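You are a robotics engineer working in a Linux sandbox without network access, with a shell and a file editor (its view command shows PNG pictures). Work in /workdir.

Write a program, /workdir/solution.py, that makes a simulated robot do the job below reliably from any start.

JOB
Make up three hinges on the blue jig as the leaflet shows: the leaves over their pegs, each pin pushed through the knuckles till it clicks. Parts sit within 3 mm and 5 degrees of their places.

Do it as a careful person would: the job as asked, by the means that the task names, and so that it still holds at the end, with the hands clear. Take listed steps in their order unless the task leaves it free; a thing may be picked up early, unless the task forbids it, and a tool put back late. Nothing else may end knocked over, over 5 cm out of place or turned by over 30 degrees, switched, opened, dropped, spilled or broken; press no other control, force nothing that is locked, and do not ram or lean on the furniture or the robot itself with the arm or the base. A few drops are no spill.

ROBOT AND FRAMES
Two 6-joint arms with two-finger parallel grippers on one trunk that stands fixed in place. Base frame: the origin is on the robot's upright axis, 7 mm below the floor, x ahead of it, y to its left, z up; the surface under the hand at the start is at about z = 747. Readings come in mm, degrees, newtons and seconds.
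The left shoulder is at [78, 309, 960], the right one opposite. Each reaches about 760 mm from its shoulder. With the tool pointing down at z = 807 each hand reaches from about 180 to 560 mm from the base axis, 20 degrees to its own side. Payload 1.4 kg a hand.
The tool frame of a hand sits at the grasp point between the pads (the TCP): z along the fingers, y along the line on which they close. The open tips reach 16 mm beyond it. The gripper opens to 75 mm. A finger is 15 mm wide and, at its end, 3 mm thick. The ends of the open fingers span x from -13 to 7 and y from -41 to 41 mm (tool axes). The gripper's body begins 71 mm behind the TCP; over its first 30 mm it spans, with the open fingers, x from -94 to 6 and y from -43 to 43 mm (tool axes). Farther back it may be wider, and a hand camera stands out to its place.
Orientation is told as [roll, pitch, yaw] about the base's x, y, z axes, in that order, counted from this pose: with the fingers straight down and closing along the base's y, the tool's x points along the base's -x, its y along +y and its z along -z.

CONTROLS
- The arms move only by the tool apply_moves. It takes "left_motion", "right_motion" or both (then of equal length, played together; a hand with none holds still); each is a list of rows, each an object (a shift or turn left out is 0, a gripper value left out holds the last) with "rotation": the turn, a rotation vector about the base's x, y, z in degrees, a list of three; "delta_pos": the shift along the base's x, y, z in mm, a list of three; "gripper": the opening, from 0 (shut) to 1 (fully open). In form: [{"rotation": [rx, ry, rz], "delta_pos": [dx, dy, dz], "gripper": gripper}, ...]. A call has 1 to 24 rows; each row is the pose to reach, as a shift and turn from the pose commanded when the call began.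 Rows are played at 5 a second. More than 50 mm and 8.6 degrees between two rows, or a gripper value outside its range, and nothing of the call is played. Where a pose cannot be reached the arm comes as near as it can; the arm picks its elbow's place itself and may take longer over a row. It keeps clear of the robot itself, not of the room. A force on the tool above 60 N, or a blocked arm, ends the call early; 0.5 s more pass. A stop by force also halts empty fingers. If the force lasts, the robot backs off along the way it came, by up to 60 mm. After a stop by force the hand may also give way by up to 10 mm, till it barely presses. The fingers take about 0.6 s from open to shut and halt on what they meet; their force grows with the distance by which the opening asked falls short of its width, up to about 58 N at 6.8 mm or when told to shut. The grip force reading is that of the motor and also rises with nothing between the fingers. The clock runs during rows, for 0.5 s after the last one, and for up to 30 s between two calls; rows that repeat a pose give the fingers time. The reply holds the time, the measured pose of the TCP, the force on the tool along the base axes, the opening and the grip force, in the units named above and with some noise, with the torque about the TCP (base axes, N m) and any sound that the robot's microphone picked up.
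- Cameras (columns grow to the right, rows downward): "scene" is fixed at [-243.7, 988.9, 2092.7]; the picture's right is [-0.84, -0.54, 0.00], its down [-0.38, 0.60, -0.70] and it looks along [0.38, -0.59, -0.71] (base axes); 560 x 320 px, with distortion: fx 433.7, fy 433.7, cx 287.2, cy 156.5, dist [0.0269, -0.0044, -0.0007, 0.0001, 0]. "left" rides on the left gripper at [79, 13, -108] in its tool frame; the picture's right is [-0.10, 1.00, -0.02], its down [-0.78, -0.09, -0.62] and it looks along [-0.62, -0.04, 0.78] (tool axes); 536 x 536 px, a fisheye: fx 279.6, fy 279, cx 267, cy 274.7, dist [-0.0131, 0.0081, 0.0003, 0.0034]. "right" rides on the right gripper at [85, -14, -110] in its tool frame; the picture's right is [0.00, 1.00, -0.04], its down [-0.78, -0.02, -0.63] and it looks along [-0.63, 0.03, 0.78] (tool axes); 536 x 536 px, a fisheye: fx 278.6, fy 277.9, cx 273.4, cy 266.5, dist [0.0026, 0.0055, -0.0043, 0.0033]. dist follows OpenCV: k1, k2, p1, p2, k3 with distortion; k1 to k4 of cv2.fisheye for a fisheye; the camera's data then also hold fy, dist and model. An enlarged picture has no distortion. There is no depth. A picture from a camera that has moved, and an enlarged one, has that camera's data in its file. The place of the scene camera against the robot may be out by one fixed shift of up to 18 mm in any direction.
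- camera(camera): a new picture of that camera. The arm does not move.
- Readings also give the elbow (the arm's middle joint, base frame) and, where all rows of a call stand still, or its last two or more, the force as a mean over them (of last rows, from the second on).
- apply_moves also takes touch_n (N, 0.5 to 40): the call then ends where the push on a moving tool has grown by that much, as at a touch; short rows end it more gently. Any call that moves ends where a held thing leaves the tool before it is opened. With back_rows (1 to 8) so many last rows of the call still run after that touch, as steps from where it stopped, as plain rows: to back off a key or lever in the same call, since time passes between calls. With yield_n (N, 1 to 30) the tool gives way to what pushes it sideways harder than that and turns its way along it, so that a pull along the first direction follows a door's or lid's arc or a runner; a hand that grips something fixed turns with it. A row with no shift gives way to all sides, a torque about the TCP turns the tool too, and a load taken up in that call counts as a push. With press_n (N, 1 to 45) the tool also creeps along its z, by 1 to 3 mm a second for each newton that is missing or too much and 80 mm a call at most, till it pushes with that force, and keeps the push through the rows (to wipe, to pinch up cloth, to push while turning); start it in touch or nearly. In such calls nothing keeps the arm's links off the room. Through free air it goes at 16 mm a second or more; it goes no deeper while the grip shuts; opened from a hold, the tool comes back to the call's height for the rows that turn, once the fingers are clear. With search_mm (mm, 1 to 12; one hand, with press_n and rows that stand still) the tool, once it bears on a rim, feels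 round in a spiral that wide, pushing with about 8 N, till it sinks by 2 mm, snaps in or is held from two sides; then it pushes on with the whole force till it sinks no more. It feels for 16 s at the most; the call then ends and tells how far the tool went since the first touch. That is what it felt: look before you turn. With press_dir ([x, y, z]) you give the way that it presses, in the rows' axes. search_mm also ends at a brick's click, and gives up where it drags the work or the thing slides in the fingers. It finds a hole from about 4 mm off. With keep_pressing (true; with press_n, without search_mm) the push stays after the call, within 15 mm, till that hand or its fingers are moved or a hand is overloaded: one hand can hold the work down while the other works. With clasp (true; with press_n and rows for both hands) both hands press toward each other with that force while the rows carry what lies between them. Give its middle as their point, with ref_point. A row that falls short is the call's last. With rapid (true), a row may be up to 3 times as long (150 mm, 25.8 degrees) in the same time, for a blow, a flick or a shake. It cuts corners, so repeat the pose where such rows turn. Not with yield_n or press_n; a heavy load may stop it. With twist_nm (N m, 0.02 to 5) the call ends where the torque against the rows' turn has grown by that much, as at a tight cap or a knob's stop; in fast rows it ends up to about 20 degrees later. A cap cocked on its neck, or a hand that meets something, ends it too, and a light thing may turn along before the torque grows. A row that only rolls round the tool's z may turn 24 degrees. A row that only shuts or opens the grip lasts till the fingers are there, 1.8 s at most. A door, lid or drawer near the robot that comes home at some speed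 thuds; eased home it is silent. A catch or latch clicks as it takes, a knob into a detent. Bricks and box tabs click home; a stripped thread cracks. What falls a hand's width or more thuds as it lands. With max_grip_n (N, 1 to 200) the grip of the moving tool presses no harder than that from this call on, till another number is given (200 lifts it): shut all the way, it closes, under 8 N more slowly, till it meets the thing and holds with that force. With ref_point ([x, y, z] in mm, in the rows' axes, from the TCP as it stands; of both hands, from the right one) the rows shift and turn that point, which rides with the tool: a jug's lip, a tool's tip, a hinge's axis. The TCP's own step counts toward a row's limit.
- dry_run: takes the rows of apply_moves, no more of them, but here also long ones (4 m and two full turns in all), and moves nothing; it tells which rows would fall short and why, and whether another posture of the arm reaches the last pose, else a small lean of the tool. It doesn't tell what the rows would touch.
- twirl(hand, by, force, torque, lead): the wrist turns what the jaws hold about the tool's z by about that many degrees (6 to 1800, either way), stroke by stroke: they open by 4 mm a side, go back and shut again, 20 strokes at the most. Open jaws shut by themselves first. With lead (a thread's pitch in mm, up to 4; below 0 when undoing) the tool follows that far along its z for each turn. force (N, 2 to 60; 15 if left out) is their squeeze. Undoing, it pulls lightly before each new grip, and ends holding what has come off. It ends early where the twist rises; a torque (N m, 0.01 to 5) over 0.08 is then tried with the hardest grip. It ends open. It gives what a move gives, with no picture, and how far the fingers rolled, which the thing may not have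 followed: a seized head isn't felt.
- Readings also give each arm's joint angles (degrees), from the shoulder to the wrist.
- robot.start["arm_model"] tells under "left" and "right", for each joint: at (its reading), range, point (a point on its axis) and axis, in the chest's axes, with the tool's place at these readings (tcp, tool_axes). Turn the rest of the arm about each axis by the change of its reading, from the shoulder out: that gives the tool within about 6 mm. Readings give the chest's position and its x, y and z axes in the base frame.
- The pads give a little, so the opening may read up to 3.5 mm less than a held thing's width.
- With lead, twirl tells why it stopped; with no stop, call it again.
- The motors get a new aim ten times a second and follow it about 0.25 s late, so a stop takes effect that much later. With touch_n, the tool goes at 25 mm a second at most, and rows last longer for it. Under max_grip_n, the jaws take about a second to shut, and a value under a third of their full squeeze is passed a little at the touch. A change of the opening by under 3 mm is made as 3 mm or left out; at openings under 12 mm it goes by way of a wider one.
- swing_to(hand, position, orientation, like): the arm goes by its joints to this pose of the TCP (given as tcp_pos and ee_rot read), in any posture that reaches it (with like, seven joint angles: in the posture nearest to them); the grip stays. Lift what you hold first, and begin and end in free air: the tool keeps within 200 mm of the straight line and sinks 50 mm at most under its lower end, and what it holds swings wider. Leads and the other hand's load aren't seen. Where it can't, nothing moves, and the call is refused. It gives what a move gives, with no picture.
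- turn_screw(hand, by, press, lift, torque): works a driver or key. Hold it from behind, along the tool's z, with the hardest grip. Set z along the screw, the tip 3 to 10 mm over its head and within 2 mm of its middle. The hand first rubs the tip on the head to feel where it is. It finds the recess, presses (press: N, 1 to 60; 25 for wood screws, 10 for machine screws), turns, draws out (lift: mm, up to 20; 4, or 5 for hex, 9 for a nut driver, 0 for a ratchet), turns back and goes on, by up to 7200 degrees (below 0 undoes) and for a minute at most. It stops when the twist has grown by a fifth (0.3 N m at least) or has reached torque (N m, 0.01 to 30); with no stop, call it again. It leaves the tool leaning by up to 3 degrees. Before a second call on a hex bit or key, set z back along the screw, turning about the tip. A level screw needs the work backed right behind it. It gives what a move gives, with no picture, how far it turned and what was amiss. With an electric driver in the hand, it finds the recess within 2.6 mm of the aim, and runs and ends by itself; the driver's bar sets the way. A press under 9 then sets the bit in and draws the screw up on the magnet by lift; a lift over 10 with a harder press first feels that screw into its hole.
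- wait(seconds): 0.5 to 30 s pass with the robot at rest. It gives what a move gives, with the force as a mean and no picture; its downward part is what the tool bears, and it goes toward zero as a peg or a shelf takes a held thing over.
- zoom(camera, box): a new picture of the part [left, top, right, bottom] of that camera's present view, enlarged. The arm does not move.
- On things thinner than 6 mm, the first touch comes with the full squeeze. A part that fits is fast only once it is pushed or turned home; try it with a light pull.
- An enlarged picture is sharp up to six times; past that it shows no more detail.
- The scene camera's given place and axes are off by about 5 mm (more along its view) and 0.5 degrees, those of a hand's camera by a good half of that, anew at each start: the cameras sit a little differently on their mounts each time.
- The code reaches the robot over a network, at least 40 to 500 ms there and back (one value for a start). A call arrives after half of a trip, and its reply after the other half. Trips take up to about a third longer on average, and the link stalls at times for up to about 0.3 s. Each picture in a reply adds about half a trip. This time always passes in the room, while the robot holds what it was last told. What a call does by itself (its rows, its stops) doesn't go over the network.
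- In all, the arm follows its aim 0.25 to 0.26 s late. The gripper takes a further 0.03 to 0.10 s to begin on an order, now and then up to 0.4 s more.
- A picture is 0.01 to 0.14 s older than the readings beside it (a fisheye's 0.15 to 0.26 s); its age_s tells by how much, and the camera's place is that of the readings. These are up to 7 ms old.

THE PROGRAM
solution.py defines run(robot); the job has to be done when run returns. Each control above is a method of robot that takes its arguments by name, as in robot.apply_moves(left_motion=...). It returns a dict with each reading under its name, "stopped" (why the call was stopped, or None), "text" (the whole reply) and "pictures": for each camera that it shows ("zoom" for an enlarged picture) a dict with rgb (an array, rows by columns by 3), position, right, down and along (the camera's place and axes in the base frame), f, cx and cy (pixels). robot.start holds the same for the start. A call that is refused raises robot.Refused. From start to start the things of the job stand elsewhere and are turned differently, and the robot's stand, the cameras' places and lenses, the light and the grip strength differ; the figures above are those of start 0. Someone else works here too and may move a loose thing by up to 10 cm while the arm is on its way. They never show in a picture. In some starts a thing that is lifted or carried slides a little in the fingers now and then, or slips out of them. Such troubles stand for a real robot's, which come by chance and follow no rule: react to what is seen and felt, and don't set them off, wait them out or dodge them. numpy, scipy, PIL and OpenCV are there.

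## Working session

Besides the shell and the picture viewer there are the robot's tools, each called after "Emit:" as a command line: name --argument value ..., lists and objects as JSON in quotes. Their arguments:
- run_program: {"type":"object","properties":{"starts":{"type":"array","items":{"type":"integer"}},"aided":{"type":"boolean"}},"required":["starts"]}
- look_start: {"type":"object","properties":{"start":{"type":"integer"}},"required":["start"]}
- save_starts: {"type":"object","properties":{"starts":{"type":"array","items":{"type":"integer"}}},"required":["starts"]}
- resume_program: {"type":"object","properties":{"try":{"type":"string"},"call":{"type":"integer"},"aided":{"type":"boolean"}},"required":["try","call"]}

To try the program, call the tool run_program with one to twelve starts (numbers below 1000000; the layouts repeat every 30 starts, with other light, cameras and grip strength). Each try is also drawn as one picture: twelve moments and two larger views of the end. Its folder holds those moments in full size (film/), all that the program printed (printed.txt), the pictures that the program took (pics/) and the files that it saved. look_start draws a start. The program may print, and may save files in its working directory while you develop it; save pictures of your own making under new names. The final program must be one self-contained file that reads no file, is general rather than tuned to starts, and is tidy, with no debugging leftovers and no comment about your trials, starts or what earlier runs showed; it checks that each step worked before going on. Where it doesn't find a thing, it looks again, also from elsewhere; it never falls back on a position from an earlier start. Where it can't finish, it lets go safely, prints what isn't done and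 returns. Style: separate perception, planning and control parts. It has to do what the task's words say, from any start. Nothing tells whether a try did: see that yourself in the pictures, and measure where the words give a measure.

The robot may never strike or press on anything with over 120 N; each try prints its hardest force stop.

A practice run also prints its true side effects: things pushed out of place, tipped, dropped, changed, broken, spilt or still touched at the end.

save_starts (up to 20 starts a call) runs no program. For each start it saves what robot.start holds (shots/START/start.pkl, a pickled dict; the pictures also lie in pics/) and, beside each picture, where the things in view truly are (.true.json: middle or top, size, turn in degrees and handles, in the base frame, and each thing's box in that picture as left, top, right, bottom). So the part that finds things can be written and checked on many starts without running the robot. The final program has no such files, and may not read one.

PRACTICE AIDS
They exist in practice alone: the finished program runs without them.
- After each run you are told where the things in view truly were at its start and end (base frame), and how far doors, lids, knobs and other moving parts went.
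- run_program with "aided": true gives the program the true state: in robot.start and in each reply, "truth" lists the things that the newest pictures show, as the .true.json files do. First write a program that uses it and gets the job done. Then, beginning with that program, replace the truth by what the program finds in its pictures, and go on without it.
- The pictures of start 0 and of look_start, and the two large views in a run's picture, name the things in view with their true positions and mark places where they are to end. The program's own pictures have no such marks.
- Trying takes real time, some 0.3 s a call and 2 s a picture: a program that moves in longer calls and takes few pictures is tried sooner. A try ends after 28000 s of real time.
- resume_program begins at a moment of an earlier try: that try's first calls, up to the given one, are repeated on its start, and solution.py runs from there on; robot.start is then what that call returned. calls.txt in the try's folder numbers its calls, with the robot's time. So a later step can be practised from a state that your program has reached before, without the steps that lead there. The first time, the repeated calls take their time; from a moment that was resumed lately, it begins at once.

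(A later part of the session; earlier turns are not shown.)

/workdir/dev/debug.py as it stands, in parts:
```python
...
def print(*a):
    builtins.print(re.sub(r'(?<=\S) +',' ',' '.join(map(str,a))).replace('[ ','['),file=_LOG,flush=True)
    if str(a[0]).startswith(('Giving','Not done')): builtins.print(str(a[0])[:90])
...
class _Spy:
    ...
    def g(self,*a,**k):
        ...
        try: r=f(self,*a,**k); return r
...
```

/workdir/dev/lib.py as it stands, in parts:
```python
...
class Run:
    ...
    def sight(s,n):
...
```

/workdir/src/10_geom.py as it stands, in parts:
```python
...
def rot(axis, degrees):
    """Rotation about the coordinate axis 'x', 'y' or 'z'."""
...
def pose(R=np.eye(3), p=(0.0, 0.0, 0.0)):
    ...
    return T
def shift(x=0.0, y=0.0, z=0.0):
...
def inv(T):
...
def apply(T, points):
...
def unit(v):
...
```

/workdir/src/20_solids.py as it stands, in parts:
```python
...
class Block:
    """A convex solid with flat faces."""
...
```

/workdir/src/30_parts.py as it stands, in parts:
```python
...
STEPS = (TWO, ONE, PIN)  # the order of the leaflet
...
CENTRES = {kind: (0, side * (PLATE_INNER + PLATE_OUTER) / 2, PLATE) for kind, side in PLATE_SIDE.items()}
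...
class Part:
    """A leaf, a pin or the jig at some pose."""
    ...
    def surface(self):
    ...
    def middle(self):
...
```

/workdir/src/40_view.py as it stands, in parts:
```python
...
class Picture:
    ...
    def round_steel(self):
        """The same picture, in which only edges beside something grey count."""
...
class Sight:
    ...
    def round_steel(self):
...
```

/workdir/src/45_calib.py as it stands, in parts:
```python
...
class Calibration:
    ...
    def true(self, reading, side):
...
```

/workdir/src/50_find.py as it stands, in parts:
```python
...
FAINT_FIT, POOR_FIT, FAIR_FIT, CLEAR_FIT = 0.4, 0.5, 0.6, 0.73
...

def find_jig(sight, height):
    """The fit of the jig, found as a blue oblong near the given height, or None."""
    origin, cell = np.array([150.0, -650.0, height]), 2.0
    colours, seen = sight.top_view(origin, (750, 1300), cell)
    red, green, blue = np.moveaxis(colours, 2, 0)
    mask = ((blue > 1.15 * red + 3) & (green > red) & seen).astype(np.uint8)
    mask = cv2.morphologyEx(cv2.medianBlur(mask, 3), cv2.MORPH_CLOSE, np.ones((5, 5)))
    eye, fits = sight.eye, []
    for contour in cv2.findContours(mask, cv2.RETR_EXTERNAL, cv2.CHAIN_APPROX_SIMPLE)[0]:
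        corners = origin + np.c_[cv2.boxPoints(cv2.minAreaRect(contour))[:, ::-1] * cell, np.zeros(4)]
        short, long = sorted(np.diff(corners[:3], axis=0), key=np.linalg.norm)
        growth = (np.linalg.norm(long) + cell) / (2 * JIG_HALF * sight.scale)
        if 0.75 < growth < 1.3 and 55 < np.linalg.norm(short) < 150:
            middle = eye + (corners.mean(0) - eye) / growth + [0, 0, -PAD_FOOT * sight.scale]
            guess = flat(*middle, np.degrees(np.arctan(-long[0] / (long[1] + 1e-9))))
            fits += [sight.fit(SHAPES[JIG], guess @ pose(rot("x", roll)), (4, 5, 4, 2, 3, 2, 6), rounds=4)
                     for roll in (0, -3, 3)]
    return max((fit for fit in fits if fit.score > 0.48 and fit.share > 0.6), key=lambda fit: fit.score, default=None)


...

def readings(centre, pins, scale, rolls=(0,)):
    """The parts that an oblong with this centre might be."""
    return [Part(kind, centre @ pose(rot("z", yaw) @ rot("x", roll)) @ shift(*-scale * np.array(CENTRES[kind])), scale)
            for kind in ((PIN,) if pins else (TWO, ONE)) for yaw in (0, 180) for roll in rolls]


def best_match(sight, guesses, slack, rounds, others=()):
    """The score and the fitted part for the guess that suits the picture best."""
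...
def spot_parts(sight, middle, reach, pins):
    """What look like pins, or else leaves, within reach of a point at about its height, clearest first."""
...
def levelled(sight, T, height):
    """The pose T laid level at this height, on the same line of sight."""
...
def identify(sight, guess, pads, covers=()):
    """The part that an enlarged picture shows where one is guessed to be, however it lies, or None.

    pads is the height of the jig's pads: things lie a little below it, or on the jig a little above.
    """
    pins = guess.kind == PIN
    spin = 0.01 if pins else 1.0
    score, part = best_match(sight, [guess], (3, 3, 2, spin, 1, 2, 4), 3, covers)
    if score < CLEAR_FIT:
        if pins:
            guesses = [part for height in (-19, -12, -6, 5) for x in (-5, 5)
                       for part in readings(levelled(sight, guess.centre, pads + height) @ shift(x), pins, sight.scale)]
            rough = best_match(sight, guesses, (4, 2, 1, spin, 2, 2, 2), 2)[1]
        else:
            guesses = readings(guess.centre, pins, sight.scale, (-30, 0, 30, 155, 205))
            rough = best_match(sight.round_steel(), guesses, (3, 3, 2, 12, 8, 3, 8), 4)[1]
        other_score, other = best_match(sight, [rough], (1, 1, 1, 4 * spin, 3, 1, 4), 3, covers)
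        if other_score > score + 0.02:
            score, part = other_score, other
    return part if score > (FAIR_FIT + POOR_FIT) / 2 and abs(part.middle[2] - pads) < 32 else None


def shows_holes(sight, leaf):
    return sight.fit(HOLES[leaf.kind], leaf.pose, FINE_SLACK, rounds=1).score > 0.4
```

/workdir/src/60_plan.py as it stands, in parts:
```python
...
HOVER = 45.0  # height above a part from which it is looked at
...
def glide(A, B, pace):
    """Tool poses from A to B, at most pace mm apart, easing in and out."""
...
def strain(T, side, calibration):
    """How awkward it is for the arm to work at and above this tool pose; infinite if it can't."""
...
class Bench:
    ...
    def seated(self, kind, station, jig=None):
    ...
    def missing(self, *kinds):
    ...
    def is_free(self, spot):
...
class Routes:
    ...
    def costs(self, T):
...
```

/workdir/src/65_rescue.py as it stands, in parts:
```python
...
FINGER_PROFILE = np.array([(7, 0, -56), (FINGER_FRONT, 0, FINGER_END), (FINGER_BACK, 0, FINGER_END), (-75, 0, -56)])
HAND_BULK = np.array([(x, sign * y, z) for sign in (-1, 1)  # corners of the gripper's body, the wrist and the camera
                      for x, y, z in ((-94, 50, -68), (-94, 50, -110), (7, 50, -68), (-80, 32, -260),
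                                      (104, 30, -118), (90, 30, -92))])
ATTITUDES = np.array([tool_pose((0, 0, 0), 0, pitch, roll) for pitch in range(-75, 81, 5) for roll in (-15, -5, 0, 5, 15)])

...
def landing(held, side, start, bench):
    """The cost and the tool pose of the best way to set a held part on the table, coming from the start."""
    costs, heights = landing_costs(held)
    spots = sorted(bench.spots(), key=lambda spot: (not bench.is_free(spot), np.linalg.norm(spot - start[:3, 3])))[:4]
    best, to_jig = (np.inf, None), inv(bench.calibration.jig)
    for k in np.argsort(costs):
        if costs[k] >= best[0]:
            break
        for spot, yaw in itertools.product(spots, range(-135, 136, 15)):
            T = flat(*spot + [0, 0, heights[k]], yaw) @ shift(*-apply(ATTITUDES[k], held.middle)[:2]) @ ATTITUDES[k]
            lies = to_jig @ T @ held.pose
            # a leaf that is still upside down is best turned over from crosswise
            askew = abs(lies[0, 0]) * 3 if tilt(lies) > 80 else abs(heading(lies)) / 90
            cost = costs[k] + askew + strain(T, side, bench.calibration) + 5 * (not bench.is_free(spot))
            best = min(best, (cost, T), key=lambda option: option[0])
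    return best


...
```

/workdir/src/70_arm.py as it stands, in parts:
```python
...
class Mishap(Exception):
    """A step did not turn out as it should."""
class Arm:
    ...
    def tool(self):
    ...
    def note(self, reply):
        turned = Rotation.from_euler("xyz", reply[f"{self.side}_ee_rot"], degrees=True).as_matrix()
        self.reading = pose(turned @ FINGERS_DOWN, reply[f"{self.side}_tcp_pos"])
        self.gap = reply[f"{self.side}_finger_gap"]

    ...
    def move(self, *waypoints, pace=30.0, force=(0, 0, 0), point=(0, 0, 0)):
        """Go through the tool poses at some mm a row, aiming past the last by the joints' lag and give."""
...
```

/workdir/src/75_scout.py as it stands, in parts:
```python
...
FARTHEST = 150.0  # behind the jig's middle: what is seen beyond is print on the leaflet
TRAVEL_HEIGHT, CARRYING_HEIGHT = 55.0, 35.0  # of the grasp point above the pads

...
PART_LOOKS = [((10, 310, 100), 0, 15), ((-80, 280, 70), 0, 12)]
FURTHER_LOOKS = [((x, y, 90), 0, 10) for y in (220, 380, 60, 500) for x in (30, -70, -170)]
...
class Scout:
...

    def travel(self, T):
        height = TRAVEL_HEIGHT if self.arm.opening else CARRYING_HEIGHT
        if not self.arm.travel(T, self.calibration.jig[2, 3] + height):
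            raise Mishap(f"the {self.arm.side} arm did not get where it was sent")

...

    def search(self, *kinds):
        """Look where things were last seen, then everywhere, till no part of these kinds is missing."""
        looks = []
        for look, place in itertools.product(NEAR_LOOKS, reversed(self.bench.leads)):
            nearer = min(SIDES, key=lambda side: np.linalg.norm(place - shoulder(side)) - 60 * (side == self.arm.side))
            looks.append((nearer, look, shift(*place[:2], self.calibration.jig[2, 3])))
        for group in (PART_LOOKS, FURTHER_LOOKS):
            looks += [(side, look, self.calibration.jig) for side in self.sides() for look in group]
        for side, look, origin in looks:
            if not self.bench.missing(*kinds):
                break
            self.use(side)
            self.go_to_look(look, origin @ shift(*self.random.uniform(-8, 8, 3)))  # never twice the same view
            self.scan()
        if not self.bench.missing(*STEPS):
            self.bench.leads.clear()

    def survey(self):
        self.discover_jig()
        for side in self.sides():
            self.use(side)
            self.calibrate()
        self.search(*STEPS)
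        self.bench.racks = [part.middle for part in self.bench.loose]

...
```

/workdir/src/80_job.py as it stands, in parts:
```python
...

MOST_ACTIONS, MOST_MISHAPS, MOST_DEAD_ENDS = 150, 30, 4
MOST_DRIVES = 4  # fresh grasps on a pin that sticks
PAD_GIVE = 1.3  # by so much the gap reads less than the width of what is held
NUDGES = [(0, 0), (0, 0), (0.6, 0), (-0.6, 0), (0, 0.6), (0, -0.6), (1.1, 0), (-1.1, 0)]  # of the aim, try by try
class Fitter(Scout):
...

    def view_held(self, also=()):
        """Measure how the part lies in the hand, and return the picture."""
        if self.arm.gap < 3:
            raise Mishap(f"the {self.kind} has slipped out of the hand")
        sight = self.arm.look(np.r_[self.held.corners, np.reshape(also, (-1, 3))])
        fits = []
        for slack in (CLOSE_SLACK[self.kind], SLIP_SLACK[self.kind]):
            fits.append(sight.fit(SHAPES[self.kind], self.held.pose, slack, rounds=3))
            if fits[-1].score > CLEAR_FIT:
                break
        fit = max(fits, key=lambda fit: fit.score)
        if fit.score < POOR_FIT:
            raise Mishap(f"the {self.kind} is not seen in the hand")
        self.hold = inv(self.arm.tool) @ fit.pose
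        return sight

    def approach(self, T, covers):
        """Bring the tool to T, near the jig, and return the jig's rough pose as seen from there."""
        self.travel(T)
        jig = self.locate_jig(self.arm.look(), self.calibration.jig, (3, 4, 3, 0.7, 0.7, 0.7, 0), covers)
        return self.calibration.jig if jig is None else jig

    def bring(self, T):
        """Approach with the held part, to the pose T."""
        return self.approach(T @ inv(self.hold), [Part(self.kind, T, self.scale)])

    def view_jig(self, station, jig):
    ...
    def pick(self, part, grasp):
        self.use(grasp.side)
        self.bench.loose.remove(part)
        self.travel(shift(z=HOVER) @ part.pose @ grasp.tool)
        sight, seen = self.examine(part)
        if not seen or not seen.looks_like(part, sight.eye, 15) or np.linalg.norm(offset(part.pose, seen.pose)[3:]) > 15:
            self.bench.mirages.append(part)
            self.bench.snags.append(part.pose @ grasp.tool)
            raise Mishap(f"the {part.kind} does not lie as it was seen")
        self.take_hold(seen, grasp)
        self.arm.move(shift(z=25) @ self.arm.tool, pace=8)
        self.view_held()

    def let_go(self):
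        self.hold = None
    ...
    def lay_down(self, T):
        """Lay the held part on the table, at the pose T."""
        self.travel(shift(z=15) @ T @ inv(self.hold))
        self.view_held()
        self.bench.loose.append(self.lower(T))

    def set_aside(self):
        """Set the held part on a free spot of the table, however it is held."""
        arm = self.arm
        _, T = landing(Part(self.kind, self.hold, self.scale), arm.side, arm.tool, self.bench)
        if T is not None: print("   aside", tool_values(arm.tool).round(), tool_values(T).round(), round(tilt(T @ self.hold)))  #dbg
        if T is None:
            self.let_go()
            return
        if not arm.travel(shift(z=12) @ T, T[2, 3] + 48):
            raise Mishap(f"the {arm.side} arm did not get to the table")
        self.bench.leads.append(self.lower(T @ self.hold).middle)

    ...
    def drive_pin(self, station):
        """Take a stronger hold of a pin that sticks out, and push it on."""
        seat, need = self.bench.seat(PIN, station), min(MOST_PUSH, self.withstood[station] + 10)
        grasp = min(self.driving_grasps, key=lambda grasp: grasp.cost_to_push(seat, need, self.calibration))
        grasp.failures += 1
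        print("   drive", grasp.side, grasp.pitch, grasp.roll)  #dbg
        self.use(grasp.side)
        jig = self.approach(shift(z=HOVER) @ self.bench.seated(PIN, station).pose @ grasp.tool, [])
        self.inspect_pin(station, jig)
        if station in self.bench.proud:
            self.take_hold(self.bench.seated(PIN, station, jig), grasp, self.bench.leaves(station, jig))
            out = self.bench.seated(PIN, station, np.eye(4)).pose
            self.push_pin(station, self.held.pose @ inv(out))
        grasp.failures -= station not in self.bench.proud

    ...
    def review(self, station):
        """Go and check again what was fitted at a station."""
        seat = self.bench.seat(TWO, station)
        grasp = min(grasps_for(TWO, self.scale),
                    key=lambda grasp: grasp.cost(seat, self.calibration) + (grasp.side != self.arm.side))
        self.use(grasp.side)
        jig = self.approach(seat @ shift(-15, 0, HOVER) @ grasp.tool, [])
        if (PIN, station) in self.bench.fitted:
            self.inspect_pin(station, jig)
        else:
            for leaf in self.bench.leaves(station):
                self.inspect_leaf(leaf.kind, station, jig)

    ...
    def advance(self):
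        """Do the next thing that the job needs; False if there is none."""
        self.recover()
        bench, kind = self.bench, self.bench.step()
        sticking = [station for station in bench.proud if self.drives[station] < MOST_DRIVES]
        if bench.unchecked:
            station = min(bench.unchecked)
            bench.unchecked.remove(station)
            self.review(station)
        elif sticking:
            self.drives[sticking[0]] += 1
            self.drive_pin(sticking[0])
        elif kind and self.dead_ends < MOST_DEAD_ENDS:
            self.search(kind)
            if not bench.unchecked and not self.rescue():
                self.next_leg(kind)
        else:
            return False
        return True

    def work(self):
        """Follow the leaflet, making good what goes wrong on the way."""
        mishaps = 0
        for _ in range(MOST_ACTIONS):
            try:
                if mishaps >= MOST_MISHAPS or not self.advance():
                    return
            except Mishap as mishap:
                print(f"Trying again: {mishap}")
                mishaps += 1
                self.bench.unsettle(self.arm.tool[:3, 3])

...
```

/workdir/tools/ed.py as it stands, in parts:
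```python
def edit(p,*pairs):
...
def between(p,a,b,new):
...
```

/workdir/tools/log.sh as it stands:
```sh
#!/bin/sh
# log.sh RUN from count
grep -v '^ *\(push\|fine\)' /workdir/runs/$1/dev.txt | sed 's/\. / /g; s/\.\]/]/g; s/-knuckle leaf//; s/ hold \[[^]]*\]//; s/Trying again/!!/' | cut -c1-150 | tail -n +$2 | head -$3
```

```bash
cd /workdir && wc -l runs/020_start1/dev.txt && tools/log.sh 020_start1 1 400 | grep -v '^   at\|^   seated' | cut -c1-130 | head -90
```

```text
661 runs/020_start1/dev.txt
[3-19] 24s calibrate left scale 1.053 jig [544 -33 775] 11.3 err [-0 -0.5 -1.1 3.7 0.8 4.1] j69 j70 j69 j74 j69 j69 j69 j69 j74 j6
[22-38] 54s calibrate right scale 1.056 jig [548 -28 773] 11.8 err [0.2 -0.7 -0.3 2.1 1 0.9] j77 j77 j77 j83 j75 j75 j75 j75 j81 j
[40-43] 59s scan right one[45 -205 -13 0 0 0] one[47 -265 -13 0 0 0] two[27 -352 -13 0 0 166] o83 o85 t85
[45-49] 66s scan right hin[-99 -223 -8 0 0 0] hin[-99 -311 -7 0 0 0] hin[-99 -267 -8 0 0 0] h48 h26 h65 h27 h65 h23 h65 h28 h27 h2
[52-55] 87s scan left one[46 362 -9 -1 -1 177] two[46 280 -10 0 -1 0] two[51 220 -11 0 0 -1] o79 t83 t82
[56-64] 99s pick two left p20 w30 at [46 280 -10 0 -1 0] gap-width -1.2 t81 t77 t83
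[65-83] 121s place_leaf two left j70 t80 j70 j74 j80 t80
[84-91] 130s pick two left p30 w30 at [51 220 -11 0 0 -1] gap-width -1.2 t82 t83 t88
[92-93] 134s place_leaf two middle 
!!: INJECTED drop
[96-98] 139s review left j70 j78 t81
[100-101] 141s scan left two[32 162 -25 11 0 0] t85
[102-109] 154s pick two left p30 w24 at [32 162 -25 11 0 0] gap-width -0.6 t80 t70 t81
   aside [521 136 788 -78 30 0] [395 27 766 -75 40 0] 2
!!: INJECTED drop
[114-116] 166s review left j70 j77 t80
[118-119] 169s scan left two[-105 92 -23 -1 0 5] t81
[120-133] 194s pick two right p20 w30 at [-105 92 -23 -1 0 5] gap-width -1.2 t83 t87 t83
[134-144] 208s place_leaf two right j74 t87 j72 j84 j85 t85
[145-156] 223s pick two right p30 w30 at [27 -352 -13 0 0 166] gap-width -1.2 t90 t89 t89
[159-164] 236s lower [-115 -50 -25 0 0 108] -> [-114 -49 -24 0 0 108] 
[165-177] 256s pick two right p25 w30 at [-114 -49 -24 0 0 108] gap-width -1.2 t91 t91 t88
[178-190] 273s place_leaf two middle j74 t89 j73 j83 j84 t85
[191-202] 289s pick one right p25 w43 at [45 -205 -13 0 0 0] gap-width -0.8 o89 o90 o89
[203-204] 293s place_leaf one middle 
!!: INJECTED drop
[207-209] 299s review left j69 j84 t83
[210-212] 301s review middle j68 j71 t86
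[213-215] 304s review right j69 j81 t71
[217-218] 306s scan right one[8 -41 -14 -34 0 0] o43 o80
[219-223] 327s pick one left p42 w25 at [8 -41 -14 -34 0 0] gap-width 50.3 hold None o55 o62
!!: the one does not lie as it was seen
[224-226] 336s review left j65 j80 t80
[227-229] 339s review middle j65 j67 t81
[230-234] 352s review right j69 j81 t72
[236-237] 354s scan right one[8 -40 -13 -34 0 0] o39 o79
   excess -26.9
[238-254] 389s pick one left p42 w30 at [8 -40 -13 -34 0 0] gap-width 8.8 hold None o74 o82 o25
!!: the fingers do not get hold of the one
[255-257] 392s review left j69 j80 t80
[258-260] 394s review middle j68 j80 t79
[261-265] 408s review right j73 j86 t86
[267-275] 410s scan right o0 o0 o95 o45 o94 o94 o51 o87 t45 t43 t34 o38 o35 t57
[277-287] 456s scan right o58 o74 t71 o0 t50 t69 o37 o100 t43 t43 o72 t58 o32 o40
[289-295] 512s scan right t62 t62 o95 t60 o41 t49 o32 o39 t0 t61 o44 t50
[297-299] 548s scan right t44 t51 t36 o36
[301-303] 562s scan right o53 o20 o57 o30
[306-306] 583s scan left 
[308-310] 586s scan left t89 t89
[313-317] 597s scan right o0 o0 o61 o85 t40 t49 t40 o47
[319-324] 621s scan right o31 t62 o0 t53 o16 t50 o31 o37 o37 o35
[326-326] 651s scan right 
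[328-328] 655s scan right 
[330-330] 658s scan right 
[332-332] 662s scan right 
[334-342] 667s scan right o0 o0 o0 o0 o71 o86 o43 t38 o43 o48 t68 t63 t34 t42
[344-353] 707s scan right t68 t84 o0 t0 o32 t94 o34 t0 o77 o0 t38 t41 o50 t94
[355-360] 752s scan right o98 o99 t0 t88 o35 o50 o65 t92 o42 o88
[362-362] 779s scan right 
[364-364] 781s scan right 
[366-373] 786s scan right o37 o41 o33 o36 o33 o36 o40 o39 o35 o35 o24 o34 o37 o43
[376-380] 825s scan left t56 t56 o76 o76 o40 t42 o36 t48
[382-386] 844s scan left t54 t53 o0 o45 t91 t54 t54
[388-388] 863s scan left 
[390-390] 867s scan left 
[392-392] 870s scan left 
[394-394] 873s scan left 
[396-403] 878s scan left o0 t50 t45 t52 t55 t84 o34 t0 o48 t43 t45 t52 o45 o44
[405-415] 915s scan left o32 t75 t31 o52 t51 t55 t42 t58 o31 t59 o35 o48 o43 o44
[417-424] 972s scan left o25 o34 o52 o56 o0 o98 o41 t68 t34 t39 o47 t85 o38 o40
[426-428] 1017s scan left t37 o40 t37 o40
[430-432] 1029s scan left t34 o37 t34 o37
[434-436] 1041s scan left t36 o49 t35 o38
[437-448] 1070s pick one right p30 w43 at [47 -265 -13 0 0 0] gap-width -0.8 o89 o89 o88
[449-450] 1074s place_leaf one left 
!!: INJECTED drop
[453-455] 1080s review middle j75 j84 t86
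[456-458] 1082s review right j72 j84 t87
[460-467] 1085s scan right one[27 -152 -14 15 0 0] o82 o0 t60 t73 t64 o35 o88 t42 o99 o33 o40 o35 o49
[469-478] 1116s scan right o28 t95 o0 o0 t54 t46 o30 t87 o31 t45 o16 o73 t42 t42
[480-490] 1168s scan right t25 o24 o0 o74 o67 t47 t47 t49 o41 o41 o37 o44 o56 o47
[492-500] 1222s scan right o90 o90 o26 t41 o0 o94 t42 o59 t35 o43 o39 o40 o29 o0
[502-511] 1265s scan right t49 t49 o32 t59 o47 t38 t40 o43 t0 o0 t43 t49 t44 t48
[513-523] 1312s scan right o48 t58 o26 o44 o56 t61 o46 t42 o39 t50 o30 o33 t34 o49
[525-529] 1372s scan right t34 o84 t44 t52 o47 o43 o49 o41
[531-535] 1394s scan right t36 t38 o36 o18 o35 o0 o29 o8
[538-540] 1423s scan left o27 o33 o63 t80
[542-544] 1433s scan left t69 t89 t89
[547-552] 1448s scan right o0 o0 o78 o0 o38 o40 t29 o46 o30 o38
[554-557] 1475s scan right o0 o0 t94 t89 o0 o0
```

View /workdir/runs/020_start1/film.png

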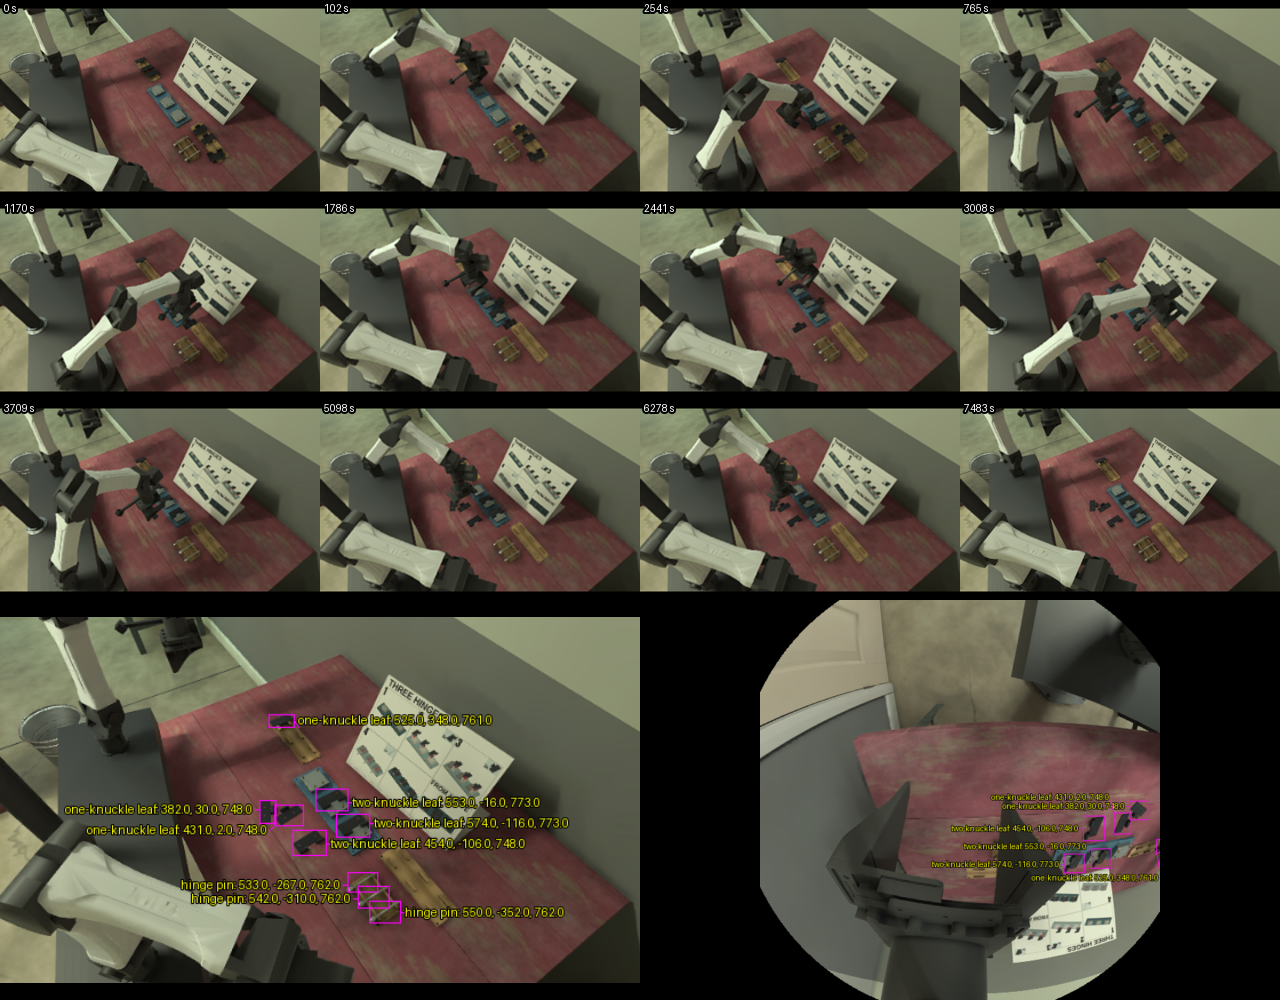

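```bash
cd /workdir && tools/log.sh 020_start1 1 700 | grep -v '^   at' | awk '!(/ scan (left|right) *([ot][0-9]+ ?)*$/)' | grep -v '^   seated? 0\.[789]' | cut -c1-130 | tail -n +42 | head -90
```

```text
[261-265] 408s review right j73 j86 t86
[437-448] 1070s pick one right p30 w43 at [47 -265 -13 0 0 0] gap-width -0.8 o89 o89 o88
[449-450] 1074s place_leaf one left 
!!: INJECTED drop
[453-455] 1080s review middle j75 j84 t86
[456-458] 1082s review right j72 j84 t87
[460-467] 1085s scan right one[27 -152 -14 15 0 0] o82 o0 t60 t73 t64 o35 o88 t42 o99 o33 o40 o35 o49
   excess 2.7
[670-690] 1898s pick one right p30 w24 at [27 -152 -14 15 0 0] gap-width -0.0 o70 o70 o67 o67 o86
   aside [599 -174 800 104 31 -12] [448 -129 772 105 15 -15] 2
[692-698] 1909s lower [-115 -78 -23 0 -2 0] -> [-114 -77 -24 0 -2 0] 
[699-701] 1914s review right j72 j86 t86
[703-713] 1917s scan right one[-114 -81 -23 -2 2 -1] hin[-100 -230 -7 0 0 0] t66 o64 o0 o41 o47 h75 o36 t60 o75 t66 o43 o38 o22 t0
[905-917] 2595s pick one right p20 w43 at [-114 -81 -23 -2 2 -1] gap-width -0.8 o88 o87 o87
   seated? 0.67 [-0.8 -0.1 0.6 -0.3 0.3 0.1]
[918-936] 2616s place_leaf one middle j73 o82 j71 j82 j75 o67
[949-951] 2658s scan right one[78 -47 -14 174 48 -1] o0 o0 o58 o84
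[952-959] 2677s pick one right p42 w30 at [78 -47 -14 174 48 -1] gap-width -1.2 o82 o59 o83
   aside [625 -31 786 43 41 1] [432 -37 770 105 45 0] 178
[961-966] 2689s lower [-93 1 -13 -122 -129 -2] -> [-91 0 -11 -123 -130 -3] 
[967-969] 2694s review left j69 j84 t82
   seated? 0.5 [-2 3.7 -5.7 -0.8 1.1 -0.6]
[970-973] 2696s review middle j71 j71 t88 j85 o50
!!: the one of the middle hinge is not in its place
[974-976] 2699s review left j74 j84 t83
[977-979] 2701s review middle j74 j85 t89
[980-982] 2704s review right j73 j86 t85
[984-992] 2706s scan right one[-85 -6 -11 -107 -140 -18] t55 t55 o96 t58 t38 t49 t39 o56 o47 o63 t52 t59 t32 t97
[1137-1138] 3252s scan left one[-115 15 -17 -1 0 78] o43 o61
[1139-1140] 3262s pick one left p42 w30 at [-85 -6 -11 -107 -140 -18] gap-width 44.6 hold None o25 t40
!!: the one does not lie as it was seen
[1141-1143] 3273s review left j67 j81 t81
[1144-1146] 3276s review middle j69 j81 t81
[1148-1155] 3279s scan left one[-87 -6 -12 -106 -139 -18] t64 t64 o47 t49 o34 o75 t0 t0 o35 t41 t30 t53 o32 o37
[1157-1159] 3318s scan left one[-118 18 -23 -1 1 78] o0 o76 o57 o57
[1160-1161] 3331s pick one left p42 w43 at [-87 -6 -12 -106 -139 -18] gap-width 32.2 hold None o26 o35
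!!: the one does not lie as it was seen
[1162-1164] 3343s review left j69 j81 t80
[1165-1167] 3345s review middle j69 j80 t80
[1168-1172] 3358s review right j72 j85 t86
[1174-1182] 3362s scan right one[-85 -6 -11 -107 -140 -18] o0 t62 t60 o59 t29 t48 o74 o0 o63 t62 o58 o67 o34 t66
[1297-1298] 3816s scan left one[-114 15 -18 -1 0 78] o60 o60
[1299-1310] 3843s pick one left p30 w30 at [-114 15 -18 -1 0 78] gap-width -1.0 o22 o58 o61 o85
   aside [450 6 783 -90 29 -0] [445 30 765 -120 30 0] 0
[1312-1318] 3855s lower [-131 65 -25 0 0 47] -> [-129 64 -25 -1 0 47] 
[1319-1322] 3862s review left j68 j81 t81
[1323-1325] 3865s review middle j68 j81 t81
[1326-1330] 3878s review right j72 j86 t85
[1332-1336] 3881s scan right one[-131 67 -25 -2 -1 47] one[-85 -44 -12 95 142 18] o73 o73 o97 o96 t76 t52 o67 o89
[1337-1353] 3925s pick one left p42 w30 at [-85 -44 -12 95 142 18] gap-width -0.4 o89 o88 o92
   aside [437 -72 784 -56 41 1] [451 -32 818 75 -65 15] 70
[1358-1360] 3944s lower [-130 16 17 40 -59 36] -> [-126 10 39 37 -59 37] 
[1361-1365] 3952s review middle j59 j59 j81 t80
[1366-1370] 3965s review right j63 j86 t86
[1372-1380] 3969s scan right one[-126 45 -10 60 164 25] o73 t67 t67 o41 o39 o52 o52 o90 o0 t81 o40 o38 o47 t68
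[1382-1384] 4005s scan right one[-132 68 -25 0 0 47] o97 o98 o62 o63
[1385-1397] 4031s pick one right p42 w30 at [-126 45 -10 60 164 25] gap-width -0.2 o85 o84 o85
   aside [370 -16 787 -29 45 4] [392 18 817 -60 -65 0] 70
[1400-1405] 4045s lower [-128 100 10 -53 -55 -72] -> [-129 100 11 -53 -55 -72] 
   seated? 0.25 [1 5.4 7 -0.1 -4.5 -1.4]
[1406-1409] 4052s review left j62 j81 t25
!!: the two of the left hinge is not in its place
[1410-1412] 4055s review middle j68 j85 t89
[1416-1426] 4068s scan left one[-132 69 -24 -1 -1 47] two[0 94 -1 15 0 -2] o0 o0 o41 o46 o71 o59 o0 o0 t53 t47 o40 o47 o32 o37
[1427-1440] 4132s pick two left p15 w24 at [0 94 -1 15 0 -2] gap-width -0.6 t90 t88 t81
   aside [506 59 815 -81 16 -0] [426 -123 766 -75 30 0] 0
[1442-1447] 4143s lower [-114 -72 -24 0 0 3] -> [-114 -73 -24 0 0 3] 
[1448-1450] 4148s review middle j69 j81 t80
[1454-1456] 4161s scan right one[-136 87 -26 0 0 -110] two[-115 -69 -25 0 0 3] o82 t82
[1457-1473] 4218s pick one left p15 w25 at [-132 69 -24 -1 -1 47] gap-width -0.8 o83 o82 o86
   aside [408 9 794 -31 14 -1] [419 22 768 -75 15 0] 1
[1475-1477] 4226s lower [-116 72 -25 -1 0 3] -> [-117 70 -18 -2 0 3] 
[1478-1480] 4231s review middle j69 j80 t80
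[1482-1485] 4234s scan left two[-116 -71 -23 0 0 3] one[-123 73 -20 -2 4 3] one[-140 85 -24 2 -3 -112] t88 o65 o66 o67 o67
[1486-1500] 4292s pick one left p15 w43 at [-123 73 -20 -2 4 3] gap-width -0.9 o67 o73 o72 o83
   aside [420 -1 791 15 17 3] [420 1 766 15 20 5] 2
[1502-1507] 4301s lower [-116 72 -23 2 -1 3] -> [-116 70 -22 1 -1 3] 
[1508-1510] 4303s review middle j68 j81 t79
[1512-1515] 4306s scan left two[-115 -71 -24 0 0 3] one[-119 72 -24 -2 1 2] one[-140 85 -24 2 -2 -112] t88 o74 o67 o67
[1516-1530] 4354s pick one left p15 w43 at [-119 72 -24 -2 1 2] gap-width -0.9 o78 o77 o83
   aside [413 -1 790 14 16 2] [415 -0 767 15 15 5] 2
[1532-1534] 4360s lower [-116 72 -23 2 1 3] -> [-116 70 -16 2 0 3] 
[1535-1537] 4362s review middle j68 j80 t80
[1539-1542] 4364s scan left two[-116 -71 -23 0 0 3] one[-118 71 -24 -2 1 2] one[-141 85 -24 1 -2 -115] t88 o77 o61 o66
[1543-1557] 4415s pick one left p15 w25 at [-118 71 -24 -2 1 2] gap-width -0.6 o79 o80 o83
   aside [422 17 792 -76 15 -0] [419 21 768 -75 15 0] 2
[1559-1564] 4424s lower [-116 72 -25 -2 0 3] -> [-116 70 -24 -2 0 3] 
[1565-1567] 4429s review middle j67 j80 t80
[1569-1572] 4432s scan left two[-116 -71 -23 0 0 3] one[-121 73 -23 -2 1 2] one[-144 86 -24 1 -2 -117] t88 o76 o69 o69
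[1573-1584] 4485s pick one right p30 w25 at [-121 73 -23 -2 1 2] gap-width -0.6 o82 o84 o79
```

```bash
cd /workdir && cat dev/see.py; python - <<'EOF'
exec(open('dev/lib.py').read())
r=Run('020_start1')
print([n for n in sorted(r.sights) if 215<n<300])
EOF
```

```text
exec(open('/workdir/dev/lib.py').read())
ims=[]
for a in sys.argv[1:]:
    name,ns=a.split(':'); r=Run(name.replace('_','_start'))
    for n in ns.split(','):
        f=n.endswith('f'); n=int(n.rstrip('f')); n=min(k for k in r.sights if k>=n); v=r.sight(n)
        fs=[x for x in r.fits if x['n']==n]; fs=[max([x for x in fs if x['name']==k],key=lambda x:x['score']) for k in {x['name'] for x in fs}]
        if 'jig' not in [x['name'] for x in fs]: fs=sorted(fs,key=lambda x:-x['score'])[:1]
        im=draw(v.picture,[(r.shape(x).scaled(v.scale),inv(v.camera)@x['pose']) for x in fs if f],1,gain=1.8)
        im=cv2.resize(im,(340,340),interpolation=cv2.INTER_AREA); cv2.putText(im,f'{name}:{n} '+' '.join(f"{x['name'][0]}{x['score']*100:.0f}" for x in fs),(4,16),0,.5,(255,255,0)); ims.append(im)
mont(ims,4,'/tmp/m.png')
[217, 218, 223, 225, 226, 228, 229, 233, 234, 236, 237, 242, 244, 254, 256, 257, 259, 260, 264, 265, 267, 268, 269, 270, 271, 272, 273, 274, 275, 277, 278, 279, 280, 281, 282, 283, 284, 285, 286, 287, 289, 290, 291, 292, 293, 294, 295, 297, 298, 299]
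```

```bash
cd /workdir && python dev/see.py 020_1:237f,244f,254,267,277,289,303,334,344,355,951f,973
```

```text
(no output)
```

View /tmp/m.png

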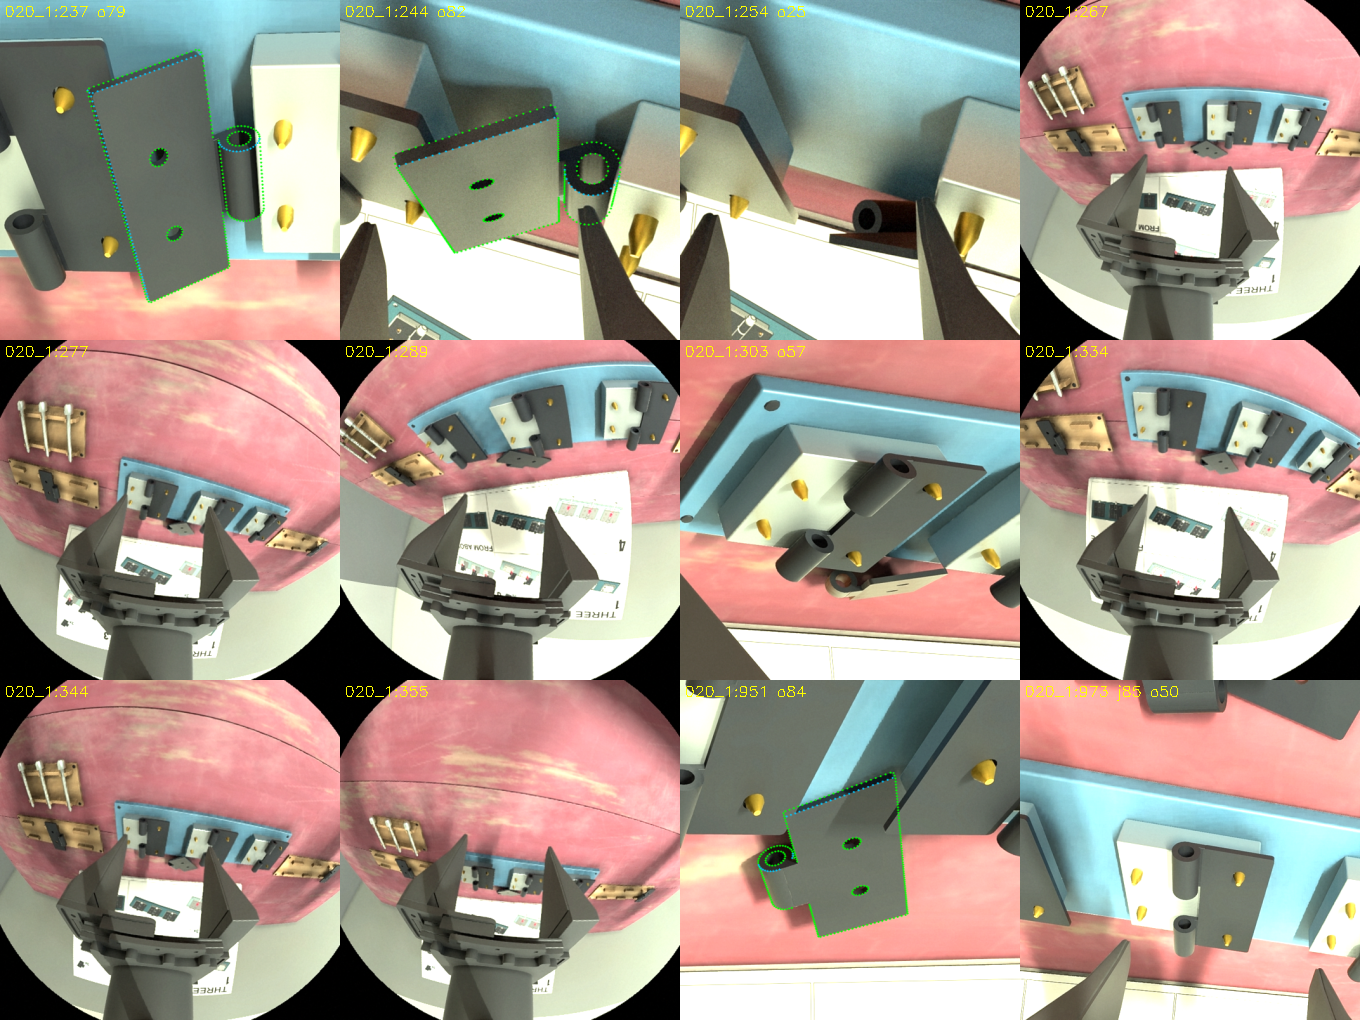

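```bash
cd /workdir && cat > /tmp/e.py <<'EOF'
exec(open('tools/ed.py').read())
edit('src/75_scout.py',
("TRAVEL_HEIGHT, CARRYING_HEIGHT = 55.0, 35.0  # of the grasp point above the pads","TRAVEL_HEIGHT = 55.0  # of an empty hand's grasp point above the pads"),
("""    def travel(self, T):
        height = TRAVEL_HEIGHT if self.arm.opening else CARRYING_HEIGHT
""","""    def travel(self, T, height=TRAVEL_HEIGHT):
"""),
("""    def search(self, *kinds):
        \"\"\"Look where things were last seen, then everywhere, till no part of these kinds is missing.\"\"\"
""","""    def search(self, kinds, everywhere):
        \"\"\"Look where things were last seen, then farther afield, till no part of these kinds is missing.\"\"\"
"""),
("for group in (PART_LOOKS, FURTHER_LOOKS):","for group in [PART_LOOKS] + [FURTHER_LOOKS] * everywhere:"),
("self.search(*STEPS)","self.search(STEPS, everywhere=True)"))
edit('src/80_job.py',
("MOST_ACTIONS, MOST_MISHAPS, MOST_DEAD_ENDS = 150, 30, 4","MOST_SECONDS, MOST_MISHAPS, MOST_DEAD_ENDS = 6000, 30, 4"),
("PAD_GIVE = 1.3 ","CLEARANCE = 22.0  # of a carried part above the pads\nPAD_GIVE = 1.3 "),
("self.search(kind)","self.search([kind], everywhere=all(part.kind != kind for part in bench.loose))"),
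("""    def view_held(self""",'''    def ferry(self, T):
        """Take the held part to the pose T, just high enough for it and the hand to pass over everything."""
        goal, load = T @ inv(self.hold), np.r_[HAND_BULK, Part(self.kind, self.hold, self.scale).corners]
        self.travel(goal, CLEARANCE - min((load @ tool[2, :3]).min() for tool in glide(self.arm.tool, goal, 30)))

    def view_held(self'''),
("""    def approach(self, T, covers):
        \"\"\"Bring the tool to T, near the jig, and return the jig's rough pose as seen from there.\"\"\"
        self.travel(T)
""","""    def glance_at_jig(self, covers=()):
        \"\"\"The jig's rough pose as seen from here.\"\"\"
"""),
("""        \"\"\"Approach with the held part, to the pose T.\"\"\"
        return self.approach(T @ inv(self.hold), [Part(self.kind, T, self.scale)])
""","""        \"\"\"Take the held part to the pose T near the jig, and return the jig's rough pose.\"\"\"
        self.ferry(T)
        return self.glance_at_jig([self.held])
"""),
("        self.travel(shift(z=15) @ T @ inv(self.hold))\n","        self.ferry(shift(z=15) @ T)\n"),
("""        if not arm.travel(shift(z=12) @ T, T[2, 3] + 48):
            raise Mishap(f"the {arm.side} arm did not get to the table")
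""","""        self.ferry(shift(z=12) @ T @ self.hold)
"""),
("""        jig = self.approach(shift(z=HOVER) @ self.bench.seated(PIN, station).pose @ grasp.tool, [])
""","""        self.travel(shift(z=HOVER) @ self.bench.seated(PIN, station).pose @ grasp.tool)
        jig = self.glance_at_jig()
"""),
("""        jig = self.approach(seat @ shift(-15, 0, HOVER) @ grasp.tool, [])
""","""        self.travel(seat @ shift(-15, 0, HOVER) @ grasp.tool)
        jig = self.glance_at_jig()
"""),
("""        self.arm.move(shift(z=25) @ self.arm.tool, pace=8)
        self.view_held()
""","""        self.arm.move(shift(z=25) @ self.arm.tool, pace=8)
        self.view_held()
        self.bench.snags.clear()
"""),
("""        for _ in range(MOST_ACTIONS):
            try:
                if mishaps >= MOST_MISHAPS or not self.advance():
""","""        while mishaps < MOST_MISHAPS and self.arm.time < MOST_SECONDS:
            try:
                if not self.advance():
"""))
edit('src/70_arm.py',("""        self.gap = reply[f"{self.side}_finger_gap"]""","""        self.gap, self.time = reply[f"{self.side}_finger_gap"], reply["time"]"""))
edit('src/65_rescue.py',
("""HAND_BULK = np.array([(x, sign * y, z) for sign in (-1, 1)  # corners of the gripper's body, the wrist and the camera
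                      for x, y, z in ((-94, 50, -68), (-94, 50, -110), (7, 50, -68), (-80, 32, -260),
                                      (104, 30, -118), (90, 30, -92))])
""","""HAND_BULK = Block([(x, sign * y, z) for sign in (-1, 1)  # round the gripper's body, the wrist and the camera
                   for x, y, z in ((-94, 50, -68), (-94, 50, -110), (7, 50, -68), (-80, 32, -260),
                                   (104, 30, -118), (90, 30, -92))]).surface(50)
"""),
("""            cost = costs[k] + askew + strain(T, side, bench.calibration) + 5 * (not bench.is_free(spot))
""","""            x, _, z = apply(to_jig @ T, HAND_BULK).T
            crowding = 5 * (not bench.is_free(spot)) + max(0.0, 20 - np.min(z[x > -65], initial=20))
            cost = costs[k] + askew + crowding + strain(T, side, bench.calibration)
"""))
edit('src/50_find.py',
('''def readings(centre, pins, scale, rolls=(0,)):
    """The parts that an oblong with this centre might be."""
    return [Part(kind, centre @ pose(rot("z", yaw) @ rot("x", roll)) @ shift(*-scale * np.array(CENTRES[kind])), scale)
            for kind in ((PIN,) if pins else (TWO, ONE)) for yaw in (0, 180) for roll in rolls]
''','''def readings(centre, pins, scale, leanings=((0, 0),)):
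    """The parts that an oblong with this centre might be."""
    turns = [pose(rot("z", yaw) @ rot("y", pitch) @ rot("x", roll)) for yaw in (0, 180) for roll, pitch in leanings]
    return [Part(kind, centre @ R @ shift(*-scale * np.array(CENTRES[kind])), scale)
            for kind in ((PIN,) if pins else (TWO, ONE)) for R in turns]
'''),
("""

def find_jig(""","""SIDEWAYS = [(roll, 0) for roll in (-30, 0, 30, 155, 205)]  # ways in which a fallen leaf may lean
LENGTHWAYS = [(roll, pitch) for roll in (0, 180) for pitch in (-35, 35)]


def find_jig("""))
between('src/50_find.py','    if score < CLEAR_FIT:\n        if pins:','def shows_holes','''    for leanings, enough in [(SIDEWAYS, CLEAR_FIT)] + [(LENGTHWAYS, FAIR_FIT)] * (not pins):
        if score > enough:
            break
        if pins:
            guesses = [part for height in (-19, -12, -6, 5) for x in (-5, 5)
                       for part in readings(levelled(sight, guess.centre, pads + height) @ shift(x), pins, sight.scale)]
            rough = best_match(sight, guesses, (4, 2, 1, spin, 2, 2, 2), 2)[1]
        else:
            guesses = readings(guess.centre, pins, sight.scale, leanings)
            rough = best_match(sight.round_steel(), guesses, (3, 3, 2, 12, 8, 3, 8), 4)[1]
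        other_score, other = best_match(sight, [rough], (1, 1, 1, 4 * spin, 3, 1, 4), 3, covers)
        if other_score > score + 0.02:
            score, part = other_score, other
    return part if score > (FAIR_FIT + POOR_FIT) / 2 and abs(part.middle[2] - pads) < 32 else None


''')
EOF
python /tmp/e.py && sed -n 1,16p src/50_find.py && cat dev/flipplan.py && python - <<'EOF'
exec(open('dev/lib.py').read())
print(len(HAND_BULK))
r=Run('020_start1')
# how often is the steep leaf found in the wide pictures now?
jig=r.sights[951]['jig']; f=max([x for x in r.fits if x['n']==951],key=lambda x:x['score']); true=Part(ONE,f['pose'],1.056)
for n in (267,277,289,313,334,344,405,417,460,469,480,492,502):
    v=r.sight(n); tool=v.camera@r.sights[n]['mount']
    out=[]
    for h in (-11,6):
        gs=spot_parts(v,np.r_[tool[:2,3],jig[2,3]+h],170,False)
        out.append([(i,round(float(np.linalg.norm(np.cross(true.middle-v.eye,unit(g.middle-v.eye)))))) for i,g in enumerate(gs) if np.linalg.norm(np.cross(true.middle-v.eye,unit(g.middle-v.eye)))<25])
    print(n,out)
EOF
```

```text
# ======================================================================================
# Perception: finding the jig and the loose parts
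# ======================================================================================

FAINT_FIT, POOR_FIT, FAIR_FIT, CLEAR_FIT = 0.4, 0.5, 0.6, 0.73
JIG_SLACK, FINE_SLACK = (1.5, 1.2, 1.2, 0.3, 0.3, 0.3, 0), (0.25, 0.25, 0.25, 0.05, 0.05, 0.05, 0)
SEATED_SLACK = {TWO: (1.5, 1.5, 2, 4, 3, 2, 1), ONE: (1.5, 1.5, 2, 4, 3, 2, 1), PIN: (3, 0.7, 0.4, 0.01, 0.3, 0.3, 0)}
CLOSE_SLACK = {TWO: (2, 2, 1.5, 1.5, 1.5, 1.5, 4), ONE: (2, 2, 1.5, 1.5, 1.5, 1.5, 4), PIN: (2, 1.5, 1.5, 0.01, 1, 1.5, 4)}
SLIP_SLACK = {TWO: (4, 2, 3, 4, 10, 3, 2), ONE: (4, 2, 3, 4, 10, 3, 2), PIN: (4, 1.5, 3, 0.01, 10, 3, 2)}
SIDEWAYS = [(roll, 0) for roll in (-30, 0, 30, 155, 205)]  # ways in which a fallen leaf may lean
LENGTHWAYS = [(roll, pitch) for roll in (0, 180) for pitch in (-35, 35)]


def find_jig(sight, height):
    """The fit of the jig, found as a blue oblong near the given height, or None."""
    origin, cell = np.array([150.0, -650.0, height]), 2.0
exec(open('/workdir/dev/resplan.py').read().split("if __name__")[0])
rng=np.random.default_rng(1)
for s in range(0,20):
    b=layout(s)
    if b is None: continue
    k=b.calibration; kind=(TWO,ONE)[s%2]
    T=k.jig@flat(rng.uniform(-10,60),rng.choice([-1,1])*rng.uniform(175,380),TABLE*k.scale,rng.normal()*30+rng.choice([0,180]))@pose(rot('x',180+17*PLATE_SIDE[kind]))
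    leaf=Part(kind,T,k.scale); leaf.pose=shift(z=k.jig[2,3]+TABLE*k.scale-leaf.surface[:,2].min())@T
    b.loose=[p for p in b.loose if p.kind==PIN]+[leaf]
    for n in range(3):
        o=report(f'{s}.{n}',leaf,b)
        if o is None: break
        leaf.pose=o[1]@inv(o[0].tool)
        if tilt(leaf.pose)<80: break
        leaf.pose=flat(*leaf.pose[:3,3],heading(leaf.pose))@pose(rot('x',180+17*PLATE_SIDE[kind])); leaf.pose=shift(z=k.jig[2,3]+TABLE*k.scale-leaf.surface[:,2].min())@leaf.pose
108
267 [[], []]
277 [[], []]
289 [[], []]
313 [[], []]
334 [[], []]
344 [[], []]
405 [[], []]
417 [[], []]
460 [[], []]
469 [[], []]
480 [[], []]
492 [[], []]
502 [[], []]
```

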